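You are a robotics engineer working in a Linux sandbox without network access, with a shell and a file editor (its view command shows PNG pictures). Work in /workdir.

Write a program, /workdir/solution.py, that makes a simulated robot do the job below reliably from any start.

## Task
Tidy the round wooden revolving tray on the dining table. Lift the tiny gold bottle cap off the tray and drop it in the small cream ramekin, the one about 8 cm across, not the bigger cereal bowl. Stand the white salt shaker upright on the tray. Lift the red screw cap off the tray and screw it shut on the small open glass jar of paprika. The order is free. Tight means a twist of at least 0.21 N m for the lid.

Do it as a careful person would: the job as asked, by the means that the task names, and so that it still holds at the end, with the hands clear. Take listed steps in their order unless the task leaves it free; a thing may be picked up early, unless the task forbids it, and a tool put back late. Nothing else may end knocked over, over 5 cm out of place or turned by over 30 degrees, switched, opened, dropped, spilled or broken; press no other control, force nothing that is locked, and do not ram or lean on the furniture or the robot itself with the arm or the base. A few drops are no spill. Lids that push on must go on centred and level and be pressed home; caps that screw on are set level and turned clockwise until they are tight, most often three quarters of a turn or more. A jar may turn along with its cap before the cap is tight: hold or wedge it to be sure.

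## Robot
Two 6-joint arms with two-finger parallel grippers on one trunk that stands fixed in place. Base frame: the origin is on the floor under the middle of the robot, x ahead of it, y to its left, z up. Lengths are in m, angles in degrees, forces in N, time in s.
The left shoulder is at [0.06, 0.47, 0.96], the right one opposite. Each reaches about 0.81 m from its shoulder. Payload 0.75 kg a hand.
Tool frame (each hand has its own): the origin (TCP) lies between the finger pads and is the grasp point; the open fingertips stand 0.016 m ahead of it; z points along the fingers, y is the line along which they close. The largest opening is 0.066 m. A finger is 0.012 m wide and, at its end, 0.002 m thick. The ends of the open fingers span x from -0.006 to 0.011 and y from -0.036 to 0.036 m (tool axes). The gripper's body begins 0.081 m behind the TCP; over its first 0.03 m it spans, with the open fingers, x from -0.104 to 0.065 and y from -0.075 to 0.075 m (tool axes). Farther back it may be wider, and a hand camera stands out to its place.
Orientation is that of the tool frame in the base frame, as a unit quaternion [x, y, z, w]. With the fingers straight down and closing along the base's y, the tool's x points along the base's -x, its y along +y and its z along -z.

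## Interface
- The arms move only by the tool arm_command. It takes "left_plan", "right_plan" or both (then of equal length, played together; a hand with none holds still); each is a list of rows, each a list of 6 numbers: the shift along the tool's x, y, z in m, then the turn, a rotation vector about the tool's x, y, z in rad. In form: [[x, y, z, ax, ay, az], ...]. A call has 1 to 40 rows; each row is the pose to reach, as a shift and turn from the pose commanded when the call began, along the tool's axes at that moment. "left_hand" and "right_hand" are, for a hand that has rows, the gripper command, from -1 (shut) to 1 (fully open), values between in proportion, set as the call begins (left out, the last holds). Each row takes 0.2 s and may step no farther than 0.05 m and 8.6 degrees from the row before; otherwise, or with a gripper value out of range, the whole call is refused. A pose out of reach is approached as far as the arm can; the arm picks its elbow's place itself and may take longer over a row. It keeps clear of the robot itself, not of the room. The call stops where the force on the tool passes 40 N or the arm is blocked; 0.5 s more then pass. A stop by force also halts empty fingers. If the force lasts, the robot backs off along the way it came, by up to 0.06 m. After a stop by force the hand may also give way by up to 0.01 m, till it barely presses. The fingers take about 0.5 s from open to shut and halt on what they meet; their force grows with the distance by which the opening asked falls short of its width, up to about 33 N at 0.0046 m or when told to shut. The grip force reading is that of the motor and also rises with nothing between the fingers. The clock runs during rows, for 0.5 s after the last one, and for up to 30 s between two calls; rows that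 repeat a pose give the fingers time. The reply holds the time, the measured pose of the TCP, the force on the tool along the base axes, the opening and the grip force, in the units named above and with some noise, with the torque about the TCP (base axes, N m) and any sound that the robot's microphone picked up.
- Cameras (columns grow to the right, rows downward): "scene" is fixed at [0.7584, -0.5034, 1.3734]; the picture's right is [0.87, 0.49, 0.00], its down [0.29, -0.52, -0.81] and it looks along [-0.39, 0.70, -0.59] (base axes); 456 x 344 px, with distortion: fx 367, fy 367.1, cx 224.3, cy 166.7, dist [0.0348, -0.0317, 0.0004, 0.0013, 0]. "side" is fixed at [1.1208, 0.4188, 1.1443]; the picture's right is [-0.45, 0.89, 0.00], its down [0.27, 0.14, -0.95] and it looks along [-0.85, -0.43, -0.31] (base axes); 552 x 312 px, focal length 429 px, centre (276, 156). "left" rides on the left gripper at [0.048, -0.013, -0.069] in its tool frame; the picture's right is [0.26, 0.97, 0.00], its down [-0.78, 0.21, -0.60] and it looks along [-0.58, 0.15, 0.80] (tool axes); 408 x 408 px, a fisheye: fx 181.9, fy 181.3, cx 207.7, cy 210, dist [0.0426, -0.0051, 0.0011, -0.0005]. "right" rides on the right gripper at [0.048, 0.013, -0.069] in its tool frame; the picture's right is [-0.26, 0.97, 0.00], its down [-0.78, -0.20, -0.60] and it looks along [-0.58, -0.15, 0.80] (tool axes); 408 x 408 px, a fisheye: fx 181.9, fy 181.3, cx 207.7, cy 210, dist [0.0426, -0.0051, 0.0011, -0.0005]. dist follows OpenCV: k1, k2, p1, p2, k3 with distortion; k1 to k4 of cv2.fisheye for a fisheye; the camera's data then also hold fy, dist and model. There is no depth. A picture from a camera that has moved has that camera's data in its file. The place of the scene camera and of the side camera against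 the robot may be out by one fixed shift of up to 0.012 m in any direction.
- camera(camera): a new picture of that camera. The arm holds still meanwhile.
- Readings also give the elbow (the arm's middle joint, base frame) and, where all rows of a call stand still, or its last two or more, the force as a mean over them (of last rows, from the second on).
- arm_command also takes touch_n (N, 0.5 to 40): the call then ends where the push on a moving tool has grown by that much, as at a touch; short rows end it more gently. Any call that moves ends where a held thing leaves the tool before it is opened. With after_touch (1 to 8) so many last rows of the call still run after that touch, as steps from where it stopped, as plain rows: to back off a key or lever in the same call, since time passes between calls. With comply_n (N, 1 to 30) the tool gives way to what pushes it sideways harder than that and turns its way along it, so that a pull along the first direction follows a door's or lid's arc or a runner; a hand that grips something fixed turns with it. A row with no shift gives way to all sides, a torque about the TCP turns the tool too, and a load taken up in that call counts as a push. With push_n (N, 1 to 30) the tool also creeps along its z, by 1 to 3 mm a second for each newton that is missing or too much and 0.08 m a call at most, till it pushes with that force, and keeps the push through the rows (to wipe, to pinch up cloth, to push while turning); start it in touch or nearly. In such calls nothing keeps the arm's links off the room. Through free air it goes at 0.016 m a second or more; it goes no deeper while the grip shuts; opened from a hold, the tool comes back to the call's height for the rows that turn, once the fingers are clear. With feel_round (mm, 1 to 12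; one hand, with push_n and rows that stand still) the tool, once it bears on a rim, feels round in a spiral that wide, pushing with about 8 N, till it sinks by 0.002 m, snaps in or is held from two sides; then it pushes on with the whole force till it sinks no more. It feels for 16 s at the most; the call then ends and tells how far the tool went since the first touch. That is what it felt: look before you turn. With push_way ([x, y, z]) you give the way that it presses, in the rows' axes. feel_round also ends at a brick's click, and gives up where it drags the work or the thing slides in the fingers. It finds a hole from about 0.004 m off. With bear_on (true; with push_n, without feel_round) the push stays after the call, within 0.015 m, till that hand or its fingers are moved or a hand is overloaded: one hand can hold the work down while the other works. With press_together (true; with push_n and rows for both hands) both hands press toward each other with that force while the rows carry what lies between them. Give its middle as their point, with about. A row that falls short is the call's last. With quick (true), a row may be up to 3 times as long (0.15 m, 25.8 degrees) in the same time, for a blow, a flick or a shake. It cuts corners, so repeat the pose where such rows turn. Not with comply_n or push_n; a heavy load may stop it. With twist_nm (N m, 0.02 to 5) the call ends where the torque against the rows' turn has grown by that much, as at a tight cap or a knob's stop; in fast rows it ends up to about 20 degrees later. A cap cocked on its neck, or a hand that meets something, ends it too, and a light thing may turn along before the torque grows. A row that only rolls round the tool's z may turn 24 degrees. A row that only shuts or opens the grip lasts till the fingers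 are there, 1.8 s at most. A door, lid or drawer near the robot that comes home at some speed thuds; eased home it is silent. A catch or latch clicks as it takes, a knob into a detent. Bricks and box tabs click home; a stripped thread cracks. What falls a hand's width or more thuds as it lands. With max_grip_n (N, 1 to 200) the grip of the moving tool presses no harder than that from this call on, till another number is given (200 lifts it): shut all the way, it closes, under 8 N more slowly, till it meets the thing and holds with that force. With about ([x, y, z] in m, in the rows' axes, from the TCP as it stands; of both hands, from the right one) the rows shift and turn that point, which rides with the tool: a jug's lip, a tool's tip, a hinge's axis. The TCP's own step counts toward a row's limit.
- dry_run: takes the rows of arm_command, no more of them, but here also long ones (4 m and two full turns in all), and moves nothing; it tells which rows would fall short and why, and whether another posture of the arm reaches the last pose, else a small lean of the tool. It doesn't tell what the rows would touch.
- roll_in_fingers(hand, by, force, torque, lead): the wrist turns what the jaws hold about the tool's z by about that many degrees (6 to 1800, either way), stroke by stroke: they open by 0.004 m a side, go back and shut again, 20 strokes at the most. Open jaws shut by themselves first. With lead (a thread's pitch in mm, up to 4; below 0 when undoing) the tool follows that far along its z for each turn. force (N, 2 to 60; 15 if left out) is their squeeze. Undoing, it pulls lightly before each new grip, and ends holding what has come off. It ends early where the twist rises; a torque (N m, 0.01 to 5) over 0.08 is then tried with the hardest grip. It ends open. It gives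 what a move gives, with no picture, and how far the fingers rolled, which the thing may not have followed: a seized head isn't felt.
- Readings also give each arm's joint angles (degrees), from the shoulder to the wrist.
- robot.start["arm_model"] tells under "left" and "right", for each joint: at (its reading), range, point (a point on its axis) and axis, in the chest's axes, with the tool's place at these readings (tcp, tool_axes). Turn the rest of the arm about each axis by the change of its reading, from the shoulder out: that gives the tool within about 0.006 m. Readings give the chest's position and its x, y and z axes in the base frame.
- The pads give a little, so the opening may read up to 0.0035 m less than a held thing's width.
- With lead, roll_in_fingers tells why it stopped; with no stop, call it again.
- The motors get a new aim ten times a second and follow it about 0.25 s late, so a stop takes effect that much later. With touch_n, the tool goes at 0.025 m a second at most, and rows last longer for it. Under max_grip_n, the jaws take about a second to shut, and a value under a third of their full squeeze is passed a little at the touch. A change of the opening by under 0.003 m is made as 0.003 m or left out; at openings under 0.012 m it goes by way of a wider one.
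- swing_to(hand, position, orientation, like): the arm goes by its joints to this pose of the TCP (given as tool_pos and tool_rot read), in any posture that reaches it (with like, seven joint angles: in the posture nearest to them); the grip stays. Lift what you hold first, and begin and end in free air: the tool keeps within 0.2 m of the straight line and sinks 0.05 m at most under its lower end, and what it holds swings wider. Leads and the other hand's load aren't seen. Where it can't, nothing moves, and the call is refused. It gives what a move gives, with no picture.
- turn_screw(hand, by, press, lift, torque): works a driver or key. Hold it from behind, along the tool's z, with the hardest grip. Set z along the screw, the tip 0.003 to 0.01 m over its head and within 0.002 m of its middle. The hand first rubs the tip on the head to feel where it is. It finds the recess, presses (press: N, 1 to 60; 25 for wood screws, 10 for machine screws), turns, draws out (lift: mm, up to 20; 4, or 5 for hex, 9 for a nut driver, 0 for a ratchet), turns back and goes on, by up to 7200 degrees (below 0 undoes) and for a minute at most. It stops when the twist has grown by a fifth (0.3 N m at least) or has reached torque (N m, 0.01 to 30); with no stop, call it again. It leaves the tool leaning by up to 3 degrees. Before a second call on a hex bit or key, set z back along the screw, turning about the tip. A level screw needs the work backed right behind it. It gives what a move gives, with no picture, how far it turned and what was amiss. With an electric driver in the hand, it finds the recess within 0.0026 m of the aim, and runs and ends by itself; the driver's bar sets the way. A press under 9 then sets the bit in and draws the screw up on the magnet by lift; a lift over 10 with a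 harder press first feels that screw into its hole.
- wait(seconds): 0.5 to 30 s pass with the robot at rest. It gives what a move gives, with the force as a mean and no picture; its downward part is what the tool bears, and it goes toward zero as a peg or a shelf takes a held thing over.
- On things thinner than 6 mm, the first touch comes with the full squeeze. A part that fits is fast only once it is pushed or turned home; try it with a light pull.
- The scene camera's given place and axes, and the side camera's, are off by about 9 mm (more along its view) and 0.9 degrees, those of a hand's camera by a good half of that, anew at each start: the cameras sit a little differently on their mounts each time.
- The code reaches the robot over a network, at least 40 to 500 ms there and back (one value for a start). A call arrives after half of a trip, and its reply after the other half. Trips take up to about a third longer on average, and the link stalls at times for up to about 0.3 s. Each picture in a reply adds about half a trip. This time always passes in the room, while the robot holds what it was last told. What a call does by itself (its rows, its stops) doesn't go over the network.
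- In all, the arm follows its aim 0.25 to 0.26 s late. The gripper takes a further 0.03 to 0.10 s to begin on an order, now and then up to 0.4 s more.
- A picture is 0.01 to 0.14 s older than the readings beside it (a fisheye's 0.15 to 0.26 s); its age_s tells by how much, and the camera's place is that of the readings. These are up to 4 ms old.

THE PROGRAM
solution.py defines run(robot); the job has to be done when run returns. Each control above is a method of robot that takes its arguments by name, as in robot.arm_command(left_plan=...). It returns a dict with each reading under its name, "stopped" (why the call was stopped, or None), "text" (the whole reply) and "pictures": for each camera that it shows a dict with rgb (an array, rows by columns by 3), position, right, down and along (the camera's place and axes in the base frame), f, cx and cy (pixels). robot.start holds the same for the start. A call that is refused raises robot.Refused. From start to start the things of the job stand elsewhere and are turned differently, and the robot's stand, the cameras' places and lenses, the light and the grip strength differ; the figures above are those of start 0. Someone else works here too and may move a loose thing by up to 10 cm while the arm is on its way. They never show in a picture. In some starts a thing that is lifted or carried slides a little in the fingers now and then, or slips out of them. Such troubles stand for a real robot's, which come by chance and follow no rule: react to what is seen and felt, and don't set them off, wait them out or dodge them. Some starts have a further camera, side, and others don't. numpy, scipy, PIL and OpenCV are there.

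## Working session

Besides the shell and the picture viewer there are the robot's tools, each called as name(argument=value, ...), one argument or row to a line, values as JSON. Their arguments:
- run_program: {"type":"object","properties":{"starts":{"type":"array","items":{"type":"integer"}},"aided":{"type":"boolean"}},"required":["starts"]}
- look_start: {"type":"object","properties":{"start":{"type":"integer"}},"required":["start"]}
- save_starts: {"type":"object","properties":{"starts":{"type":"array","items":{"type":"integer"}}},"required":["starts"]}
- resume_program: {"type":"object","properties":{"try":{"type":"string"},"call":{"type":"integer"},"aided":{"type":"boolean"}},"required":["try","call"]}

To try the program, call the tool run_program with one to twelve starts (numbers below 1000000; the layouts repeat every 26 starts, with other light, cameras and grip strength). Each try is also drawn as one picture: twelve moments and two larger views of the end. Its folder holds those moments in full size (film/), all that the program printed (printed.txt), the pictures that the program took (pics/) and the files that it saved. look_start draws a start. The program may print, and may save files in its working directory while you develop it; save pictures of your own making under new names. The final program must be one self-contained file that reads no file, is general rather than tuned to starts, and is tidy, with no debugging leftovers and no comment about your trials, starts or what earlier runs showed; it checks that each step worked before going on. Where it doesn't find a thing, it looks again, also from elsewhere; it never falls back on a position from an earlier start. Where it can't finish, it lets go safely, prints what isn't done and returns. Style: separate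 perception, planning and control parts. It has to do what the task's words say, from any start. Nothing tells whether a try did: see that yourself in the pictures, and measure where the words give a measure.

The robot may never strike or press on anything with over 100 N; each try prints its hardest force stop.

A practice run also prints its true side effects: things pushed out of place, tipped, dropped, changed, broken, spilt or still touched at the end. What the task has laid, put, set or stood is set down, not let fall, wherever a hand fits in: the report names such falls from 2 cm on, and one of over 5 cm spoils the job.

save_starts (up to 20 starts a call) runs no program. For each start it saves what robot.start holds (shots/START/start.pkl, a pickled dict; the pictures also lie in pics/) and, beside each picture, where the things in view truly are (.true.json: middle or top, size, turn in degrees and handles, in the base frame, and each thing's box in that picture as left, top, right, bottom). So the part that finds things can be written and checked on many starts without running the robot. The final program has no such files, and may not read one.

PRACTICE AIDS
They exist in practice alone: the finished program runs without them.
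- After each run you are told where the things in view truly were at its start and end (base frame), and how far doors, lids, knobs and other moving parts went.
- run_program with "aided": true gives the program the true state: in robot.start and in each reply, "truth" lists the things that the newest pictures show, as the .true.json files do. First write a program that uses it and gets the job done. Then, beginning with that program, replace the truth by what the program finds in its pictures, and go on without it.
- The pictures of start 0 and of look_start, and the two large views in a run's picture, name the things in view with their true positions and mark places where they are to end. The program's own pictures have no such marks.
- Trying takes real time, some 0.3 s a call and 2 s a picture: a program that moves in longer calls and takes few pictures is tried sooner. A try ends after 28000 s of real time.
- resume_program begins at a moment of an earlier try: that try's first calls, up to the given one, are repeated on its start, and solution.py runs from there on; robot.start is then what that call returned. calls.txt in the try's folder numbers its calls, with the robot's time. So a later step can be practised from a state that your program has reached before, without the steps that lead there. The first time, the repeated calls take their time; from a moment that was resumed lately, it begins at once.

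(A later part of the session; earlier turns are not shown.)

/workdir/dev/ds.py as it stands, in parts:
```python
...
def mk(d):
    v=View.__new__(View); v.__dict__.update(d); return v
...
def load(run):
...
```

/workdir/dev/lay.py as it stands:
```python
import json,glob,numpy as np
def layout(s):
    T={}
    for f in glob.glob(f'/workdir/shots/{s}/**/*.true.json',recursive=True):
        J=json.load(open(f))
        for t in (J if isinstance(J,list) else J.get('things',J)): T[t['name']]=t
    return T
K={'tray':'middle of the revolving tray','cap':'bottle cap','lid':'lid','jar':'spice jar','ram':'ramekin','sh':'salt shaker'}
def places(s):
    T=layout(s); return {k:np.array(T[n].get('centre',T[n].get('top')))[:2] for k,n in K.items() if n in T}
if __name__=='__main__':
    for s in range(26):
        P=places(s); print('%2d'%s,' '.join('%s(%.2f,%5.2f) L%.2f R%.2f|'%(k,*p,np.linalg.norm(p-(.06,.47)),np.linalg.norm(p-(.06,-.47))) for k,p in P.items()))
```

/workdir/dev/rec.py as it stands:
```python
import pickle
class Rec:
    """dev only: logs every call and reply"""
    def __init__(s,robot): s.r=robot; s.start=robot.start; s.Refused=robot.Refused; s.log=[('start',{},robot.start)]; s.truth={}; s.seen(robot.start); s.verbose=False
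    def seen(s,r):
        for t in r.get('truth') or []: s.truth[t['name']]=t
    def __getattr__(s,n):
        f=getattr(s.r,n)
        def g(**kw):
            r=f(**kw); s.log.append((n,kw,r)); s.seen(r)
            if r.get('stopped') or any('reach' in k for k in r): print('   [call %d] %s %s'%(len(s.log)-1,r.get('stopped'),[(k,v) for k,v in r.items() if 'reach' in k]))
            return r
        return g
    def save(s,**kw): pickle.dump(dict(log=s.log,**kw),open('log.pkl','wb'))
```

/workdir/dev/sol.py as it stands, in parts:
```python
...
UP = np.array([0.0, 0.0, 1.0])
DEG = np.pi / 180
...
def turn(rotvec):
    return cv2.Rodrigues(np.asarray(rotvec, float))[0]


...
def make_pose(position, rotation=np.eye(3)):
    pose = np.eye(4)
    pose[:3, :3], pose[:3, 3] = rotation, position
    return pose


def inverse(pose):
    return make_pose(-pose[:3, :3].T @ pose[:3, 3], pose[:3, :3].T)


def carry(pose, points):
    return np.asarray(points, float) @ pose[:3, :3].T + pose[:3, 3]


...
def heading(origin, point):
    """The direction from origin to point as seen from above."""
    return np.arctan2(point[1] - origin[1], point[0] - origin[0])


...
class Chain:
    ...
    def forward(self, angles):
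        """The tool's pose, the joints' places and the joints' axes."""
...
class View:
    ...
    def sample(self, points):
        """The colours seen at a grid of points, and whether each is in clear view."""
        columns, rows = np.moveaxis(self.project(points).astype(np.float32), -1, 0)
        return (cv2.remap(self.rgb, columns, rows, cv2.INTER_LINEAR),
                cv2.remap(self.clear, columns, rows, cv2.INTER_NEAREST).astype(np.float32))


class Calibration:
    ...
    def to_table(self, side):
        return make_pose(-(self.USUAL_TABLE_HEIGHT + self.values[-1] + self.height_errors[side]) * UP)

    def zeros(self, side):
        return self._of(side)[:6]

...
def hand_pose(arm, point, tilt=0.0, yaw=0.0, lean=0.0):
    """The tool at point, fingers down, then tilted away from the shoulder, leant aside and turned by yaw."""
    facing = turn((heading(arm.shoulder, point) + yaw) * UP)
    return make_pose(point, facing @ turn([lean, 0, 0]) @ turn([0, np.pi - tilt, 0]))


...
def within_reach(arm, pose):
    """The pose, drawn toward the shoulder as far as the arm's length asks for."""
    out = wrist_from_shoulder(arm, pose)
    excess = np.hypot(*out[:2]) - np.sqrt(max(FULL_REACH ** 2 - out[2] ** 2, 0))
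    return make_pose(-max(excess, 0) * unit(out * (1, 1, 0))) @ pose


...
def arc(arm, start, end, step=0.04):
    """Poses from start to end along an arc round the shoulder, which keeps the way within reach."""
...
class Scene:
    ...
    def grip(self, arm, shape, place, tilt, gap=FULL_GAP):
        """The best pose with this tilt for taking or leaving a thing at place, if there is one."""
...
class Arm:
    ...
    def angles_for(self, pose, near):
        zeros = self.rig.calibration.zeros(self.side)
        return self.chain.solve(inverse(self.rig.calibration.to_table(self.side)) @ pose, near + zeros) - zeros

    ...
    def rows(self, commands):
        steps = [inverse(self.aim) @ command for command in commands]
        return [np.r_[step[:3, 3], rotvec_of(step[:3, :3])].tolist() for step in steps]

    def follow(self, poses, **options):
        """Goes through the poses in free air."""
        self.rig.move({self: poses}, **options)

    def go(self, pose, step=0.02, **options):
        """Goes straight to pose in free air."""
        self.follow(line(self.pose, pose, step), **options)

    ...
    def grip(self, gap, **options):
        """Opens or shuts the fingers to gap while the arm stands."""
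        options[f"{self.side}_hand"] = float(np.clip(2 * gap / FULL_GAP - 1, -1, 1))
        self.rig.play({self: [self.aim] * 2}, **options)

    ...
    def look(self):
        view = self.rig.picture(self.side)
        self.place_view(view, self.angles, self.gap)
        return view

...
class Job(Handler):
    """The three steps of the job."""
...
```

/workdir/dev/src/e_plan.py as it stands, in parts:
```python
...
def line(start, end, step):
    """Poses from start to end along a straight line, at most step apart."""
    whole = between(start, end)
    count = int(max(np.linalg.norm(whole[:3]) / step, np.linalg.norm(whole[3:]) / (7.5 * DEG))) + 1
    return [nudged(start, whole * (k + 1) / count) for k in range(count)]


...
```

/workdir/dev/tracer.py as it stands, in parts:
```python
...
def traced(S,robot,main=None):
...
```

View /workdir/start0/pics/000_scene.png

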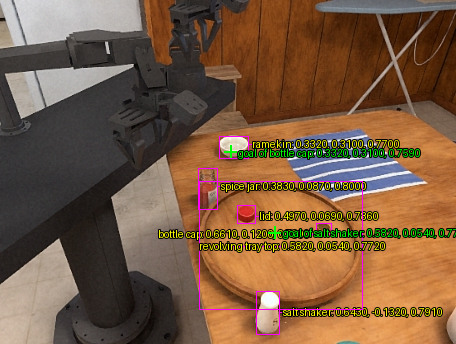

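```bash
cd /workdir/dev; python3 lay.py; ls ../runs/020_start7 ../runs/020_start7/film; cat ../runs/020_start7/printed.txt; cat ../runs/020_start3/printed.txt; cat ortho.py mont.py
```

```text
 0 tray(0.58, 0.05) L0.67 R0.74| cap(0.66, 0.12) L0.70 R0.84| lid(0.50, 0.07) L0.59 R0.69| jar(0.38, 0.09) L0.50 R0.64| ram(0.33, 0.31) L0.32 R0.83| sh(0.64,-0.13) L0.84 R0.67|
 1 tray(0.45,-0.19) L0.77 R0.48| cap(0.48,-0.23) L0.81 R0.48| lid(0.40,-0.12) L0.68 R0.49| jar(0.32, 0.06) L0.49 R0.59| ram(0.59, 0.07) L0.66 R0.76| sh(0.42,-0.41) L0.95 R0.37|
 2 tray(0.50, 0.13) L0.56 R0.75| cap(0.51, 0.20) L0.52 R0.81| lid(0.42, 0.15) L0.48 R0.71| jar(0.23, 0.33) L0.22 R0.82| ram(0.39, 0.36) L0.35 R0.89| sh(0.60,-0.11) L0.79 R0.65|
 3 tray(0.45,-0.23) L0.80 R0.46| cap(0.36,-0.27) L0.80 R0.36| lid(0.40,-0.16) L0.71 R0.46| jar(0.34,-0.05) L0.59 R0.50| ram(0.54, 0.03) L0.66 R0.69| sh(0.39,-0.44) L0.97 R0.33|
 4 tray(0.55, 0.09) L0.62 R0.74| cap(0.59, 0.19) L0.60 R0.85| lid(0.47, 0.10) L0.55 R0.70| jar(0.32, 0.14) L0.42 R0.67| ram(0.39, 0.33) L0.36 R0.86| sh(0.63,-0.17) L0.86 R0.64|
 5 tray(0.59, 0.05) L0.67 R0.74| cap(0.55,-0.02) L0.69 R0.66| lid(0.50, 0.06) L0.60 R0.69| jar(0.34, 0.21) L0.38 R0.73| ram(0.44, 0.23) L0.45 R0.79| sh(0.63,-0.15) L0.84 R0.65|
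 6 tray(0.45,-0.24) L0.81 R0.45| cap(0.41,-0.27) L0.82 R0.40| lid(0.40,-0.17) L0.72 R0.45| jar(0.50,-0.02) L0.66 R0.63| ram(0.43, 0.07) L0.54 R0.66| sh(0.44,-0.48) L1.02 R0.38|
 7 tray(0.50, 0.14) L0.55 R0.75| cap(0.57, 0.15) L0.60 R0.81| lid(0.42, 0.15) L0.48 R0.71| jar(0.27, 0.20) L0.34 R0.70| ram(0.29, 0.40) L0.24 R0.90| sh(0.64,-0.11) L0.82 R0.68|
 8 tray(0.54, 0.10) L0.61 R0.74| cap(0.61, 0.17) L0.62 R0.85| lid(0.46, 0.11) L0.53 R0.70| jar(0.26, 0.17) L0.36 R0.67| ram(0.44, 0.33) L0.41 R0.88| sh(0.64,-0.13) L0.83 R0.67|
 9 tray(0.51, 0.12) L0.57 R0.75| cap(0.52, 0.12) L0.58 R0.75| lid(0.43, 0.14) L0.50 R0.71| jar(0.34, 0.25) L0.36 R0.77| ram(0.37, 0.38) L0.33 R0.90| sh(0.57,-0.12) L0.78 R0.62|
10 tray(0.44, 0.20) L0.46 R0.77| cap(0.41, 0.11) L0.50 R0.68| lid(0.35, 0.21) L0.39 R0.74| jar(0.28, 0.32) L0.27 R0.82| ram(0.34, 0.39) L0.29 R0.91| sh(0.54,-0.07) L0.72 R0.63|
11 tray(0.52, 0.19) L0.54 R0.80| cap(0.48, 0.11) L0.55 R0.71| lid(0.44, 0.20) L0.46 R0.77| jar(0.28, 0.33) L0.26 R0.83| ram(0.41, 0.41) L0.36 R0.95| sh(0.58,-0.08) L0.76 R0.65|
12 tray(0.51, 0.13) L0.57 R0.75| cap(0.56, 0.04) L0.66 R0.71| lid(0.42, 0.14) L0.49 R0.71| jar(0.25, 0.23) L0.30 R0.73| ram(0.30, 0.35) L0.27 R0.85| sh(0.56,-0.06) L0.73 R0.65|
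13 tray(0.45,-0.20) L0.78 R0.47| cap(0.48,-0.13) L0.73 R0.55| lid(0.40,-0.13) L0.69 R0.48| jar(0.41, 0.07) L0.53 R0.64| ram(0.54, 0.04) L0.64 R0.70| sh(0.42,-0.45) L0.98 R0.36|
14 tray(0.59, 0.04) L0.68 R0.74| cap(0.57, 0.09) L0.64 R0.76| lid(0.51, 0.06) L0.61 R0.69| jar(0.33, 0.11) L0.45 R0.64| ram(0.35, 0.31) L0.33 R0.84| sh(0.63,-0.20) L0.88 R0.63|
15 tray(0.46, 0.17) L0.50 R0.76| cap(0.51, 0.12) L0.57 R0.74| lid(0.38, 0.19) L0.43 R0.73| jar(0.25, 0.23) L0.31 R0.73| ram(0.31, 0.32) L0.29 R0.83| sh(0.58, 0.01) L0.70 R0.71|
16 tray(0.45,-0.21) L0.78 R0.47| cap(0.51,-0.14) L0.76 R0.56| lid(0.40,-0.14) L0.70 R0.47| jar(0.31,-0.01) L0.54 R0.53| ram(0.40, 0.04) L0.54 R0.62| sh(0.33,-0.45) L0.96 R0.27|
17 tray(0.59, 0.05) L0.68 R0.74| cap(0.61,-0.07) L0.77 R0.69| lid(0.50, 0.06) L0.60 R0.69| jar(0.29, 0.19) L0.36 R0.70| ram(0.34, 0.36) L0.31 R0.87| sh(0.63,-0.14) L0.84 R0.65|
18 tray(0.58, 0.06) L0.66 R0.74| cap(0.58, 0.08) L0.65 R0.76| lid(0.49, 0.07) L0.59 R0.69| jar(0.33, 0.22) L0.37 R0.74| ram(0.44, 0.30) L0.41 R0.85| sh(0.58,-0.16) L0.82 R0.61|
19 tray(0.45,-0.16) L0.74 R0.50| cap(0.53,-0.17) L0.80 R0.56| lid(0.40,-0.09) L0.66 R0.51| jar(0.43, 0.04) L0.57 R0.62| ram(0.57, 0.07) L0.65 R0.75| sh(0.43,-0.36) L0.91 R0.39|
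20 tray(0.49, 0.15) L0.54 R0.75| cap(0.56, 0.15) L0.59 R0.80| lid(0.40, 0.16) L0.46 R0.72| jar(0.23, 0.32) L0.22 R0.81| ram(0.33, 0.42) L0.28 R0.93| sh(0.55,-0.12) L0.77 R0.60|
21 tray(0.47, 0.24) L0.47 R0.82| cap(0.50, 0.22) L0.51 R0.82| lid(0.38, 0.25) L0.39 R0.79| jar(0.26, 0.30) L0.26 R0.79| ram(0.35, 0.45) L0.29 R0.96| sh(0.53,-0.03) L0.69 R0.64|
22 tray(0.48, 0.15) L0.53 R0.75| cap(0.54, 0.08) L0.62 R0.73| lid(0.40, 0.17) L0.45 R0.72| jar(0.34, 0.35) L0.30 R0.87| ram(0.23, 0.33) L0.22 R0.81| sh(0.57,-0.14) L0.80 R0.61|
23 tray(0.48, 0.16) L0.52 R0.76| cap(0.49, 0.28) L0.47 R0.87| lid(0.39, 0.17) L0.44 R0.72| jar(0.22, 0.33) L0.21 R0.81| ram(0.32, 0.39) L0.27 R0.90| sh(0.57,-0.07) L0.74 R0.65|
24 tray(0.47, 0.17) L0.51 R0.76| cap(0.52, 0.07) L0.61 R0.71| lid(0.39, 0.18) L0.43 R0.73| jar(0.27, 0.18) L0.36 R0.68| ram(0.34, 0.43) L0.29 R0.94| sh(0.59,-0.08) L0.76 R0.66|
25 tray(0.50, 0.13) L0.56 R0.75| cap(0.51, 0.14) L0.56 R0.76| lid(0.42, 0.15) L0.48 R0.71| jar(0.29, 0.16) L0.39 R0.67| ram(0.30, 0.35) L0.26 R0.85| sh(0.61,-0.16) L0.84 R0.64|
../runs/020_start7:
calls.txt
film
film.png
log.pkl
pics
printed.txt
solution.py
trace.txt

../runs/020_start7/film:
00_0s.png
01_20s.png
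02_60s.png
03_71s.png
04_89s.png
05_109s.png
06_137s.png
07_161s.png
08_191s.png
09_213s.png
10_252s.png
11_288s.png
[153] T: the salt shaker is not found twice in one place
Trouble: the salt shaker is not found twice in one place
[163] T: the salt shaker is not found twice in one place
Trouble: the salt shaker is not found twice in one place
[173] T: the salt shaker is not found twice in one place
Trouble: the salt shaker is not found twice in one place
Not done: the salt shaker does not stand on the tray.
calls 175 pics 44 time 288
[63] T: a move was stopped (left hand out of reach, approached as far as the arm can)
Trouble: a move was stopped (left hand out of reach, approached as far as the arm can)
[85] T: a move was stopped (stopped in row 5 (right hand): the held thing left the tool; the commanded pose is now the measured one)
Trouble: a move was stopped (stopped in row 5 (right hand): the held thing left the tool; the commanded pose is now the measured one)
[123] T: the capped jar is not to be seen
Trouble: the capped jar is not to be seen
Not done: the red cap is not screwed shut on the jar.
[161] T: a move was stopped (stopped in row 5 (right hand): the held thing left the tool; the commanded pose is now the measured one)
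Trouble: a move was stopped (stopped in row 5 (right hand): the held thing left the tool; the commanded pose is now the measured one)
calls 184 pics 59 time 258
from ds import *
import sys
out=[]
for run in sys.argv[2:]:
    D=load(run); g=level_grid(np.array([0.42,0.1,0.0]),(0.3,0.42),0.002); ims=[];ws=[]
    for v in D['survey']:
        rgb,c=v.sample(g); d=v.eye-g; w=c*(unit(d)[...,2]>0.55)*(rgb.max(-1)>70)
        ims.append(np.where(w[...,None]>0,rgb,np.nan))
    import warnings; warnings.simplefilter('ignore')
    im=np.nan_to_num(np.nanmedian(np.array(ims,np.float32),0)).astype(np.uint8)[::-1,::-1,::-1].copy()
    px=lambda p:(int((0.52-p[1])/0.002),int((0.72-p[0])/0.002))
    cv2.line(im,px((0.185,-1)),px((0.185,1)),(255,0,0),1)
    for r in (0.70,0.76): cv2.circle(im,px((0.06,-0.47)),int(r/0.002),(0,255,0),1)
    t=D['truth']['spice jar']['centre']; cv2.circle(im,px(t),11,(0,0,255),1)
    cv2.putText(im,'L%d'%(int(run.split('start')[1])%26),(5,20),0,0.7,(255,255,255),2); out.append(im)
while len(out)%3: out.append(out[0]*0)
cv2.imwrite(sys.argv[1],np.vstack([np.hstack(out[i:i+3]) for i in range(0,len(out),3)]))
import sys, cv2, numpy as np, os
out=sys.argv[1]; nc=int(sys.argv[2]); sc=float(sys.argv[3]); fs=sys.argv[4:]
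ims=[]
for f in fs:
    im=cv2.imread(f)
    if sc!=1: im=cv2.resize(im,None,fx=sc,fy=sc,interpolation=cv2.INTER_CUBIC if sc>1 else cv2.INTER_AREA)
    cv2.putText(im,os.path.basename(f)[:-4],(3,14),0,0.5,(0,255,0),1); ims.append(im)
H=max(i.shape[0] for i in ims); W=max(i.shape[1] for i in ims)
nr=(len(ims)+nc-1)//nc
o=np.zeros((H*nr,W*nc,3),np.uint8)
for k,i in enumerate(ims): o[k//nc*H:k//nc*H+i.shape[0],k%nc*W:k%nc*W+i.shape[1]]=i
cv2.imwrite(out,o)
```

```bash
cd /workdir/dev; head -60 exp.py; cat replay.py; rm -f /tmp/*.png; python3 ortho.py /tmp/ortho.png 018_start52 018_start53 018_start54 018_start57 018_start62 018_start65 018_start69 018_start7 018_start71 018_start74; head -30 ../runs/020_start7/calls.txt | cut -c1-150
```

```text
import sys,time,pickle,os
from sol import *
from rec import Rec
np.set_printoptions(precision=2,suppress=True,linewidth=200)
def tilt_for(arm,p):
    for t in range(0,75,3):
        if np.linalg.norm(wrist(arm,hand_pose(arm,p,t*DEG))-arm.shoulder)<0.585: return t*DEG
def survey(rig):
    shots=[]
    for a in rig.arms.values():
        if a.angles[2]<30*DEG: a.swing(survey_pose(a,SURVEY[0]))
    for stop in SURVEY:
        rig.move({a:arc(a,a.pose,survey_pose(a,stop)) for a in rig.arms.values()})
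        for s,a in rig.arms.items(): shots.append((s,a.angles,rig.picture(s)))
    t=time.time(); n=rig.calibration.fit(shots); v=rig.calibration.values
    print('calib',n,round(time.time()-t,1),'call',len(rig.robot.log)-1,'table',v[-1]*1000)
    for k in (0,12): print(v[k:k+6]/DEG,v[k+6:k+9]*1000,v[k+9:k+12]/DEG)
    return shots
def red_blob(view,c,z):
    g=np.arange(-0.04,0.04,0.0005); G=np.stack(list(np.meshgrid(g+c[0],g+c[1]))+[np.full((len(g),)*2,z)],-1)
    uv=view.project(G).astype(np.float32); im=cv2.remap(view.rgb,uv[...,0],uv[...,1],1); h=cv2.cvtColor(im,cv2.COLOR_RGB2HSV)
    m=((h[...,0]<6)|(h[...,0]>170))&(h[...,1]>50); return G[m].mean(0)
def tp(robot,n): return np.array(robot.truth[n]['centre'])-[0,0,0.75]
def go(a,P): a.follow(arc(a,a.pose,P))
def show(tag,a):
    r=a.rig.readings; T=a.rig.robot.truth; s=a.side
    print(f'{len(a.rig.robot.log)-1:3d} {tag}',r['time'],'tcp',a.pose[:3,3]*1000,'ax',a.pose[:2,2]/DEG,'q6 %.0f'%(a.angles[5]/DEG),'F',r[s+'_force'],'T',r[s+'_torque'],'gap',r[s+'_finger_gap'],r[s+'_grasp_force'],
      '\n         ',*[f"{n} {T[n]['centre']} y{T[n]['yaw']:.0f} t{T[n]['tilt']}" for n in ('lid','spice jar')],[l for l in r['text'].split('\n') if not l.startswith(('left_','right_','time','chest')) and 'allow a turn' not in l])
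def resumed(robot,run):
    D=pickle.load(open(f'/workdir/runs/{run}/log.pkl','rb')); st=dict(D['log'][0][2]); 
    robot=Rec(robot); new=robot.start; 
    for n,kw,r in D['log']:
        if r.get('time',0)>new.get('time',1e9)+1e-6: break
        st.update(r); robot.seen(r)
    st.update(new); st['arm_model']=D['log'][0][2]['arm_model']; st['chest position']=D['log'][0][2]['chest position']; robot.start=st; robot.seen(new); robot.log=[('start',{},st)]
    rig=Rig(robot); rig.calibration.values=D['values']; return robot,rig,D
import sys,pickle,importlib; sys.path.insert(0,'/workdir/dev')
import numpy as np
class Done(BaseException): pass
class Replay:
    class Refused(Exception): pass
    def __init__(s,run,upto=10**9):
        s.log=pickle.load(open(f'/workdir/runs/{run}/log.pkl','rb'))['log']; s.start=s.log[0][2]; s.i=0; s.upto=upto
    def __getattr__(s,n):
        def g(**kw):
            s.i+=1
            if s.i>=min(len(s.log),s.upto+1): raise Done()
            assert s.log[s.i][0]==n,(s.i,n,s.log[s.i][0])
            return s.log[s.i][2]
        return g
1 2.8 s swing_to
2 5.0 s arm_command
3 5.3 s camera
4 5.7 s camera
5 8.6 s arm_command
6 8.9 s camera
7 9.3 s camera
8 13.0 s arm_command
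9 13.3 s camera
10 13.8 s camera
11 16.2 s arm_command
12 16.4 s camera
13 16.9 s camera
14 19.8 s arm_command
15 20.1 s camera
16 20.5 s camera
17 23.4 s arm_command
18 23.7 s camera
19 24.1 s camera
20 27.3 s arm_command
21 27.5 s camera
22 27.9 s camera
23 31.8 s arm_command
24 32.0 s camera
25 32.4 s camera
26 36.0 s arm_command
27 36.2 s camera
28 36.6 s camera
29 59.7 s arm_command
30 60.0 s camera
```

View /tmp/ortho.png

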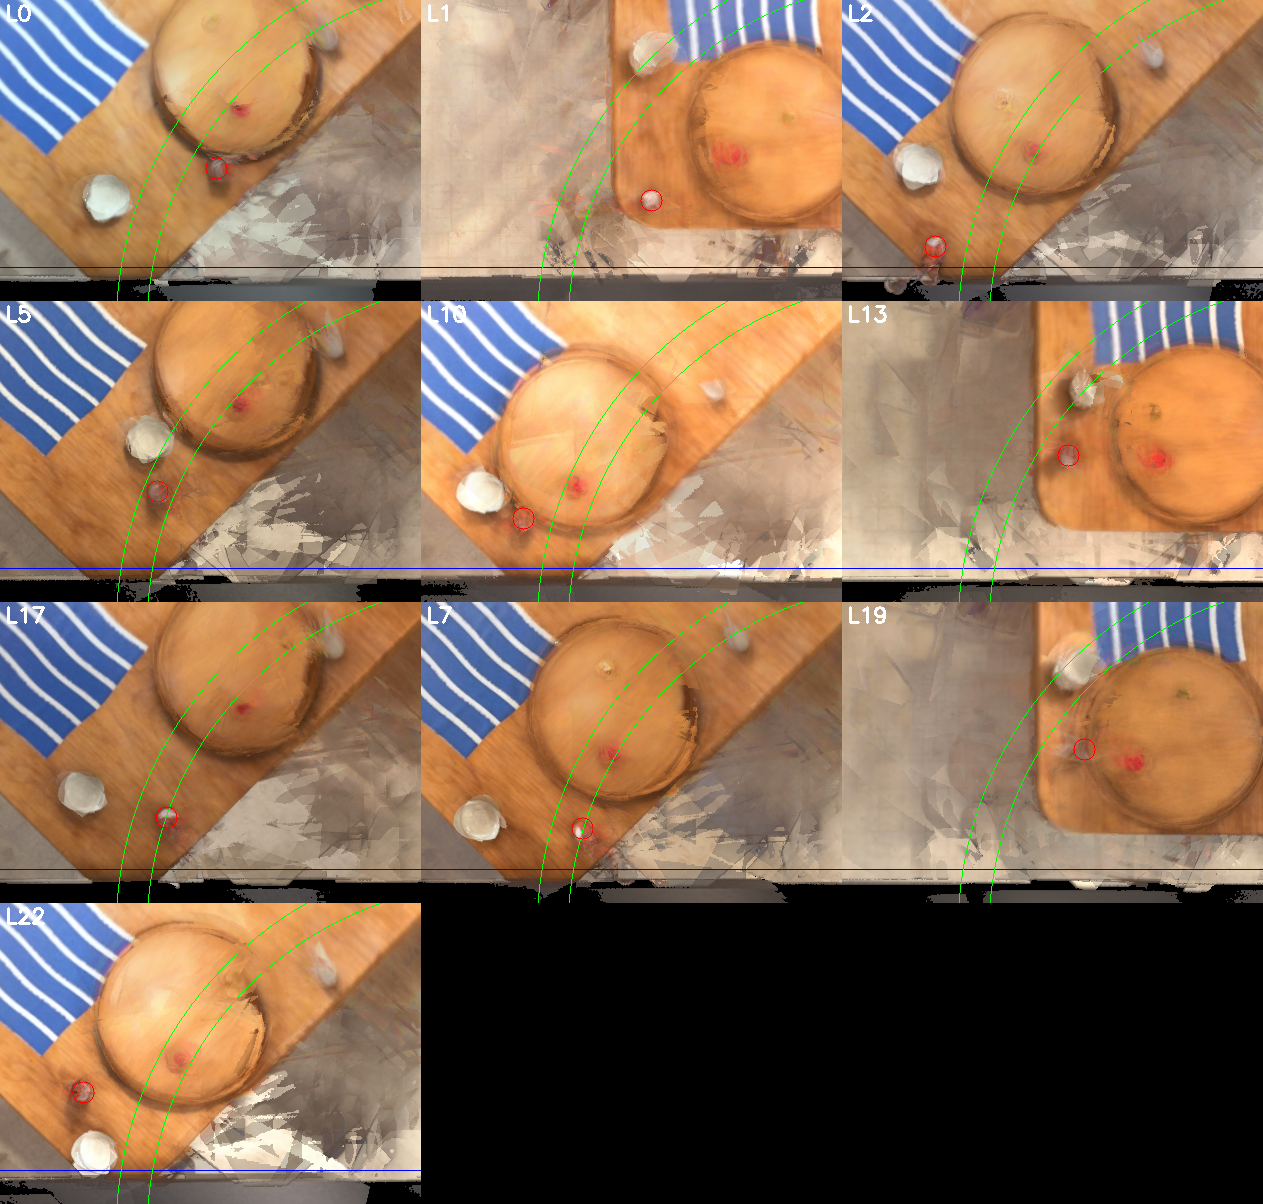

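```bash
cd /workdir/dev; cat > exp2.py <<'E'
import sys,pickle; sys.path.insert(0,'/workdir/dev')
import numpy as np
def resumed_start(robot,run):
    D=pickle.load(open(f'/workdir/runs/{run}/log.pkl','rb')); st=dict(D['log'][0][2]); new=robot.start
    for n,kw,r in D['log']:
        if r.get('time',0)>new.get('time',1e9)+1e-6: break
        st.update(r)
    st.update(new); st['arm_model']=D['log'][0][2]['arm_model']; st['chest position']=D['log'][0][2]['chest position']
    class R:
        start=st; Refused=robot.Refused
        def __getattr__(s,n): return getattr(robot,n)
    return R(),D
E
cat > /workdir/solution.py <<'E'
import sys; sys.path.insert(0,'/workdir/dev')
from sol import *
import sol,tracer,exp2,pickle
def swing(arm,pose,near):
    angles=arm.angles_for(pose,near); arm.aim=arm.chain.forward(angles)[0]; like=np.zeros(7); like[arm.chain.index]=angles/DEG
    arm.rig.readings.update(arm.rig.robot.swing_to(hand=arm.side,position=arm.aim[:3,3].tolist(),like=like.tolist(),orientation=Rotation.from_matrix(arm.aim[:3,:3]).as_quat().tolist()))
    print('swing',angles/DEG,arm.angles/DEG)
def run(robot):
    robot,D=exp2.resumed_start(robot,'020_start7')
    def main(r):
        j=Job(r); j.rig.calibration.values=D['values']; L,R=j.arms; out=[]
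        P=hand_pose(R,np.array([0.34,0.21,0.2]),88*DEG)
        swing(R,P,np.r_[heading(R.shoulder,P[:3,3]),R.angles[1],R.angles[2],0,-30*DEG,0]*np.array([np.sign(R.chain.axes[0][2]),1,1,1,1,1]))
        R.grip(0.041)
        for roll in (0,90,-90):
            R.go(P@make_pose(np.zeros(3),turn(roll*DEG*UP)))
            for back in (0.07,0.17):
                c=carry(P,-back*UP)+0.21*UP
                Q=hand_pose(L,c,15*DEG,60*DEG); Q=make_pose(c-Q[:3,:3]@np.array([0.048,-0.013,-0.069]),Q[:3,:3])
                L.follow(arc(L,L.pose,within_reach(L,Q)))
                v=L.look(); out.append((roll,back,v.__dict__,R.pose,R.angles))
        pickle.dump(out,open('hand.pkl','wb'))
    tracer.traced(sol,robot,main)
E
```

```text
(no output)
```

resume_program(
  try="020_start7",
  call=28,
)

```text
start 7: the program ran to its end; ended at 61 s after 13 calls; force stops 0; side effects: none; picture: runs/021_start7/film.png
truly, at the start (base frame, m): bottle cap middle [0.573, 0.155, 0.78], turned 22.0 degrees; ramekin middle [0.292, 0.398, 0.77], turned -7.0 degrees; salt shaker middle [0.643, -0.113, 0.791], turned 141.0 degrees; middle of the revolving tray top [0.501, 0.135, 0.777], turned 45.0 degrees; spice jar middle [0.266, 0.197, 0.8], turned -97.0 degrees; lid middle [0.417, 0.149, 0.786], turned 45.0 degrees; revolving tray top middle [0.501, 0.135, 0.772], turned to -0.0 degrees (shut 0.0, open 360.0); blue dish cloth middle [0.621, 0.438, 0.751], its own corners [[0.843, 0.448, 0.751], [0.62, 0.652, 0.752], [0.41, 0.432, 0.751], [0.633, 0.227, 0.751]], 100% lying open
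truly, at the end (base frame, m): bottle cap middle [0.573, 0.155, 0.78], turned 22.0 degrees; ramekin middle [0.292, 0.398, 0.77], turned -7.0 degrees; salt shaker middle [0.643, -0.113, 0.791], turned 141.0 degrees; middle of the revolving tray top [0.501, 0.135, 0.777], turned 45.0 degrees; spice jar middle [0.266, 0.197, 0.8], turned -97.0 degrees; lid middle [0.417, 0.149, 0.786], turned 45.0 degrees; revolving tray top middle [0.501, 0.135, 0.772], turned to -0.0 degrees (shut 0.0, open 360.0); blue dish cloth middle [0.621, 0.438, 0.751], its own corners [[0.843, 0.448, 0.751], [0.62, 0.652, 0.752], [0.41, 0.432, 0.751], [0.633, 0.227, 0.751]], 100% lying open
truly, parts that move: revolving tray top turns from 0 (shut) to 360 (open) degrees: -0 at the start, -0 to -0 on the way, -0 at the end
swing [ 67.1  51.7  66.6   2.  -26.5  -0.3] [ 66.9  52.   67.4   2.3 -25.8  -0.3]
^^^^^^^^^^^^^^^^^^^^^
  File "/workdir/dev/sol.py", line 878, in go
    self.follow(line(self.pose, pose, step), **options)
    ~~~~~~~~~~~^^^^^^^^^^^^^^^^^^^^^^^^^^^^^^^^^^^^^^^^
  File "/workdir/dev/sol.py", line 874, in follow
    self.rig.move({self: poses}, **options)
    ~~~~~~~~~~~~~^^^^^^^^^^^^^^^^^^^^^^^^^^
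  File "/workdir/dev/sol.py", line 954, in move
    self.play({arm: plan[0] for arm, plan in plans.items()}, **options)
    ~~~~~~~~~^^^^^^^^^^^^^^^^^^^^^^^^^^^^^^^^^^^^^^^^^^^^^^^^^^^^^^^^^^
  File "/workdir/dev/sol.py", line 973, in play
    raise Trouble(f"a move was stopped ({stop})")
sol.Trouble: a move was stopped (right hand out of reach, approached as far as the arm can)

calls 14 pics 4 time 61
```

```bash
cd /workdir; sed -i 's/for roll in (0,90,-90):/for roll in (90,0,-90):/' solution.py
```

```text
(no output)
```

resume_program(
  try="020_start7",
  call=28,
)

```text
start 7: the program ran to its end; ended at 67 s after 17 calls; force stops 0; side effects: none; picture: runs/022_start7/film.png
truly, at the start (base frame, m): bottle cap middle [0.573, 0.155, 0.78], turned 22.0 degrees; ramekin middle [0.292, 0.398, 0.77], turned -7.0 degrees; salt shaker middle [0.643, -0.113, 0.791], turned 141.0 degrees; middle of the revolving tray top [0.501, 0.135, 0.777], turned 45.0 degrees; spice jar middle [0.266, 0.197, 0.8], turned -97.0 degrees; lid middle [0.417, 0.149, 0.786], turned 45.0 degrees; revolving tray top middle [0.501, 0.135, 0.772], turned to -0.0 degrees (shut 0.0, open 360.0); blue dish cloth middle [0.621, 0.438, 0.751], its own corners [[0.843, 0.448, 0.751], [0.62, 0.652, 0.752], [0.41, 0.432, 0.751], [0.633, 0.227, 0.751]], 100% lying open
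truly, at the end (base frame, m): bottle cap middle [0.573, 0.155, 0.78], turned 22.0 degrees; ramekin middle [0.292, 0.398, 0.77], turned -7.0 degrees; salt shaker middle [0.643, -0.113, 0.791], turned 141.0 degrees; middle of the revolving tray top [0.501, 0.135, 0.777], turned 45.0 degrees; spice jar middle [0.266, 0.197, 0.8], turned -97.0 degrees; lid middle [0.417, 0.149, 0.786], turned 45.0 degrees; revolving tray top middle [0.501, 0.135, 0.772], turned to -0.0 degrees (shut 0.0, open 360.0); blue dish cloth middle [0.621, 0.438, 0.751], its own corners [[0.843, 0.448, 0.751], [0.62, 0.652, 0.752], [0.41, 0.432, 0.751], [0.633, 0.227, 0.751]], 100% lying open
truly, parts that move: revolving tray top turns from 0 (shut) to 360 (open) degrees: -0 at the start, -0 to -0 on the way, -0 at the end
swing [ 67.1  51.7  66.6   2.  -26.5  -0.3] [ 66.9  52.   67.4   1.7 -25.9  -0.3]
calls 18 pics 6 time 67
```

```bash
cd /workdir/dev; cat > /tmp/hv.py <<'E'
import sys; sys.path.insert(0,'/workdir/dev')
from ds import *
H=pickle.load(open('/workdir/runs/022_start7/hand.pkl','rb')); out=[]
for roll,back,d,P,q in H:
    v=mk(d); s=0.0005
    zs=np.arange(0.03,-0.30,-s); us=np.arange(-0.13,0.13,s); Z,U=np.meshgrid(zs,us)
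    G=np.stack([U,0*U,Z],-1) if roll else np.stack([0*U,U,Z],-1)
    rgb,c=v.sample(carry(P,G)); im=(255*(rgb[...,::-1]/255.)**0.6).astype(np.uint8).copy()
    for z in np.arange(0.02,-0.3,-0.02):
        x=int((0.03-z)/s); cv2.line(im,(x,0),(x,im.shape[0]),(0,120,0),1); cv2.putText(im,'%d'%round(z*1000),(x-14,10),0,0.35,(0,0,255),1)
    for u in np.arange(-0.12,0.13,0.02):
        y=int((u+0.13)/s); cv2.line(im,(0,y),(im.shape[1],y),(0,120,0),1); cv2.putText(im,'%d'%round(u*1000),(0,y),0,0.35,(0,0,255),1)
    print(roll,back,carry(inverse(P),v.eye)); out.append(im)
cv2.imwrite('/tmp/hand.png',np.vstack([np.hstack(out[i:i+2]) for i in (0,2,4)]))
E
python3 /tmp/hv.py
```

```text
90 0.07 [-0.    0.23 -0.08]
90 0.17 [-0.    0.22 -0.18]
0 0.07 [-0.22 -0.01 -0.08]
0 0.17 [-0.21 -0.   -0.18]
-90 0.07 [-0.   -0.21 -0.07]
-90 0.17 [ 0.   -0.21 -0.18]
```

View /tmp/hand.png

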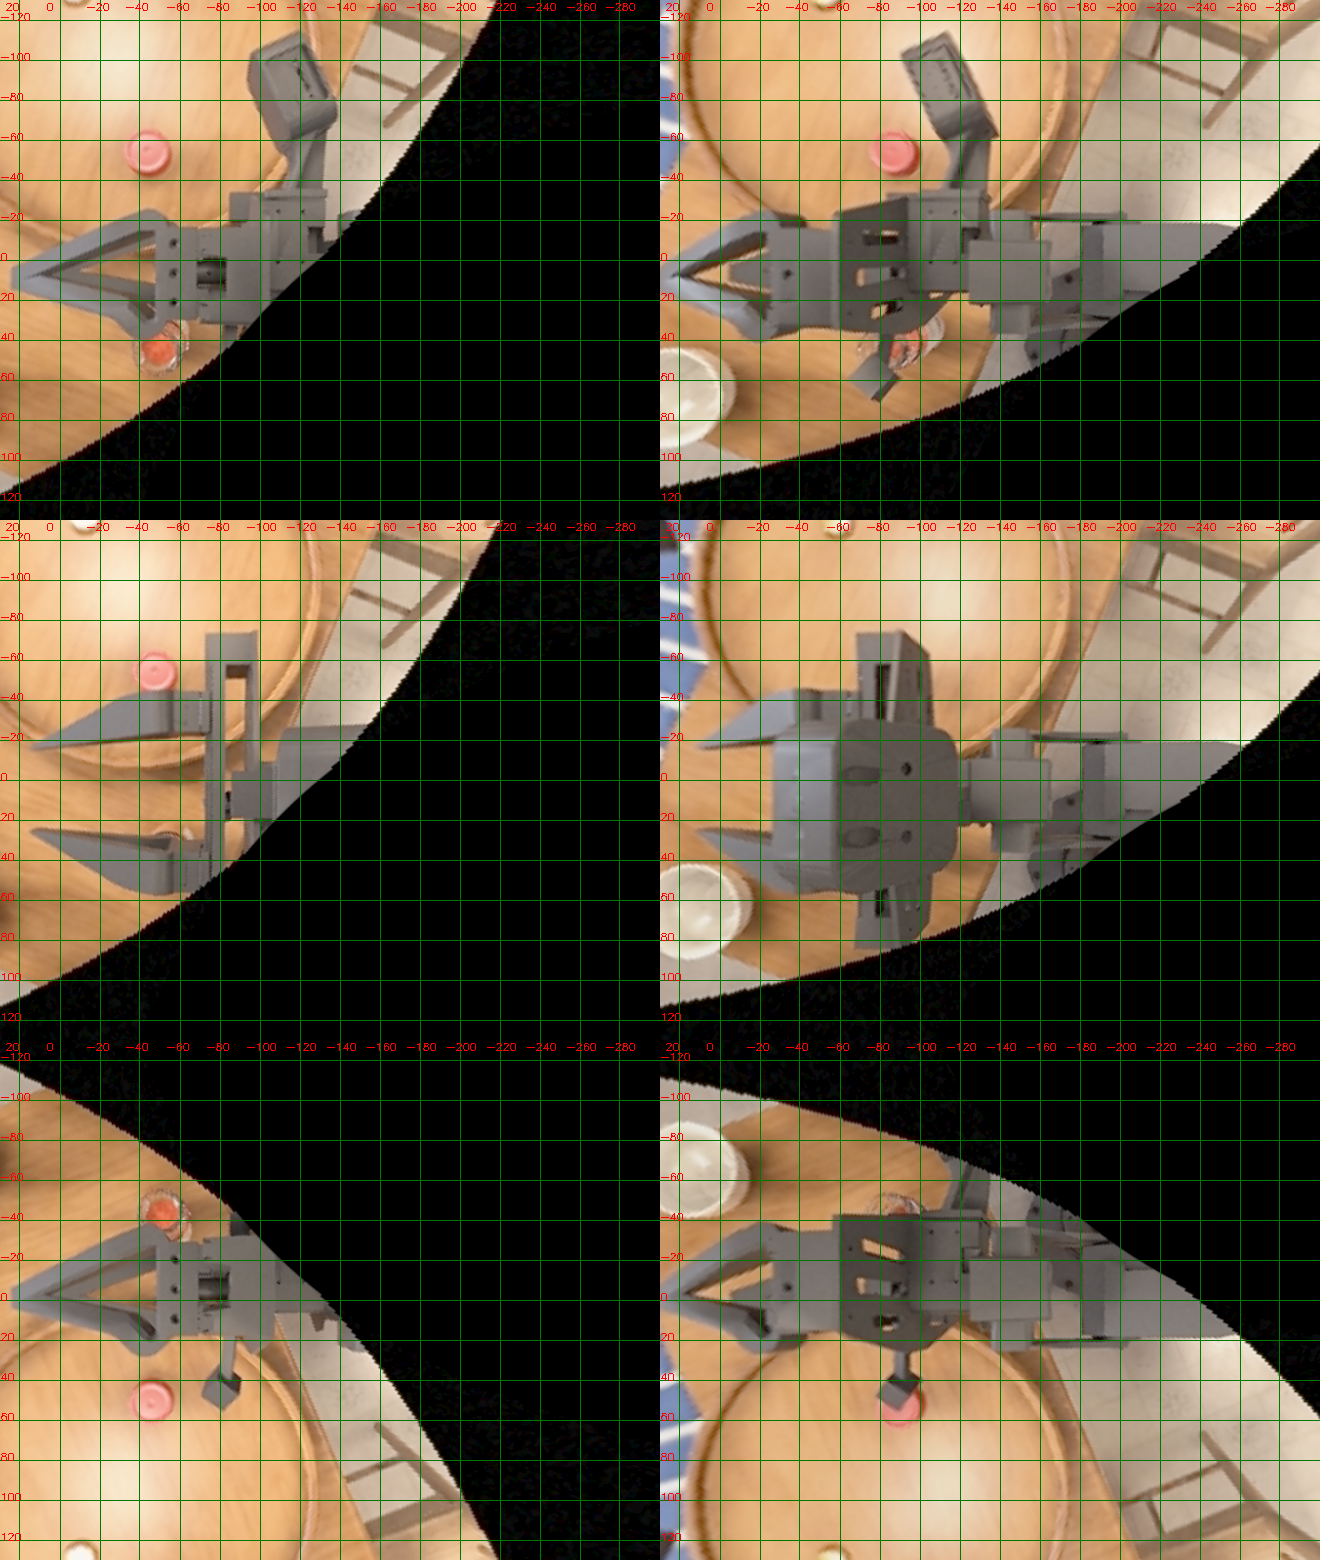

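```bash
cat > /workdir/solution.py <<'E'
import sys; sys.path.insert(0,'/workdir/dev')
from sol import *
import sol,tracer,exp2,pickle
def swing(arm,pose,near):
    angles=arm.angles_for(pose,near); arm.aim=arm.chain.forward(angles)[0]; like=np.zeros(7); like[arm.chain.index]=angles/DEG
    arm.rig.readings.update(arm.rig.robot.swing_to(hand=arm.side,position=arm.aim[:3,3].tolist(),like=like.tolist(),orientation=Rotation.from_matrix(arm.aim[:3,:3]).as_quat().tolist()))
def run(robot):
    robot,D=exp2.resumed_start(robot,'020_start7')
    def main(r):
        j=Job(r); L,R=j.arms
        P=hand_pose(R,np.array([0.34,0.16,0.2]),85*DEG)
        swing(R,P,np.r_[67*DEG,R.angles[1],R.angles[2],0,-30*DEG,0])
        R.grip(0.041)
        T=inverse(j.rig.calibration.to_table('right'))
        def pose(x,y,z,tilt,head): return T@make_pose((x,y,z),turn(head*DEG*UP)@turn([0,np.pi-tilt*DEG,0]))
        for y,z,tilt,head in ((0.14,0.066,85,90),(0.14,0.066,85,70),(0.14,0.066,75,70),(0.1,0.066,85,110)):
            xs=np.arange(0.34,0.15,-0.005)
            rep=r.dry_run(right_plan=R.rows([pose(x,y,z,tilt,head) for x in xs]))
            print(y,z,tilt,head,rep['text'][:700])
    tracer.traced(sol,robot,main)
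E
```

```text
(no output)
```

resume_program(
  try="020_start7",
  call=28,
)

```text
start 7: the program ran to its end; ended at 43 s after 6 calls; force stops 0; side effects: none; picture: runs/023_start7/film.png
truly, at the start (base frame, m): bottle cap middle [0.573, 0.155, 0.78], turned 22.0 degrees; ramekin middle [0.292, 0.398, 0.77], turned -7.0 degrees; salt shaker middle [0.643, -0.113, 0.791], turned 141.0 degrees; middle of the revolving tray top [0.501, 0.135, 0.777], turned 45.0 degrees; spice jar middle [0.266, 0.197, 0.8], turned -97.0 degrees; lid middle [0.417, 0.149, 0.786], turned 45.0 degrees; revolving tray top middle [0.501, 0.135, 0.772], turned to -0.0 degrees (shut 0.0, open 360.0); blue dish cloth middle [0.621, 0.438, 0.751], its own corners [[0.843, 0.448, 0.751], [0.62, 0.652, 0.752], [0.41, 0.432, 0.751], [0.633, 0.227, 0.751]], 100% lying open
truly, at the end (base frame, m): bottle cap middle [0.573, 0.155, 0.78], turned 22.0 degrees; ramekin middle [0.292, 0.398, 0.77], turned -7.0 degrees; salt shaker middle [0.643, -0.113, 0.791], turned 141.0 degrees; middle of the revolving tray top [0.501, 0.135, 0.777], turned 45.0 degrees; spice jar middle [0.266, 0.197, 0.8], turned -97.0 degrees; lid middle [0.417, 0.149, 0.786], turned 45.0 degrees; revolving tray top middle [0.501, 0.135, 0.772], turned to -0.0 degrees (shut 0.0, open 360.0); blue dish cloth middle [0.621, 0.438, 0.751], its own corners [[0.843, 0.448, 0.751], [0.62, 0.652, 0.752], [0.41, 0.432, 0.751], [0.633, 0.227, 0.751]], 100% lying open
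truly, parts that move: revolving tray top turns from 0 (shut) to 360 (open) degrees: -0 at the start, -0 to -0 on the way, -0 at the end
0.14 0.066 85 90 right hand would fall short: row 20, 21, 22, 23, 24, 25, 26, 27, 28, 29, 30, 31, 32, 33, 34, 35, 36, 37, 38, 39 (row 20: the arm would meet the robot's body; short by 0.008 m and 0.0 degrees; no clear posture reaches the last pose from here)
0.14 0.066 85 70 right hand would fall short: row 14, 15, 16, 17, 18, 19, 20, 21, 22, 23, 24, 25, 26, 27, 28, 29, 30, 31, 32, 33, 34, 35, 36, 37, 38, 39 (row 14: the arm would meet the robot's body; short by 0.007 m and 0.0 degrees; no clear posture reaches the last pose from here)
0.14 0.066 75 70 right hand would fall short: row 14, 15, 16, 17, 18, 19, 20, 21, 22, 23, 24, 25, 26, 27, 28, 29, 30, 31, 32, 33, 34, 35, 36, 37, 38, 39 (row 14: the arm would meet the robot's body; short by 0.007 m and 0.0 degrees; no clear posture reaches the last pose from here)
0.1 0.066 85 110 right hand would fall short: row 25, 26, 27, 28, 29, 30, 31, 32, 33, 34, 35, 36, 37, 38, 39 (row 25: the arm would meet the robot's body; short by 0.004 m and 0.0 degrees; no clear posture reaches the last pose from here)
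calls 7 pics 0 time 42
```

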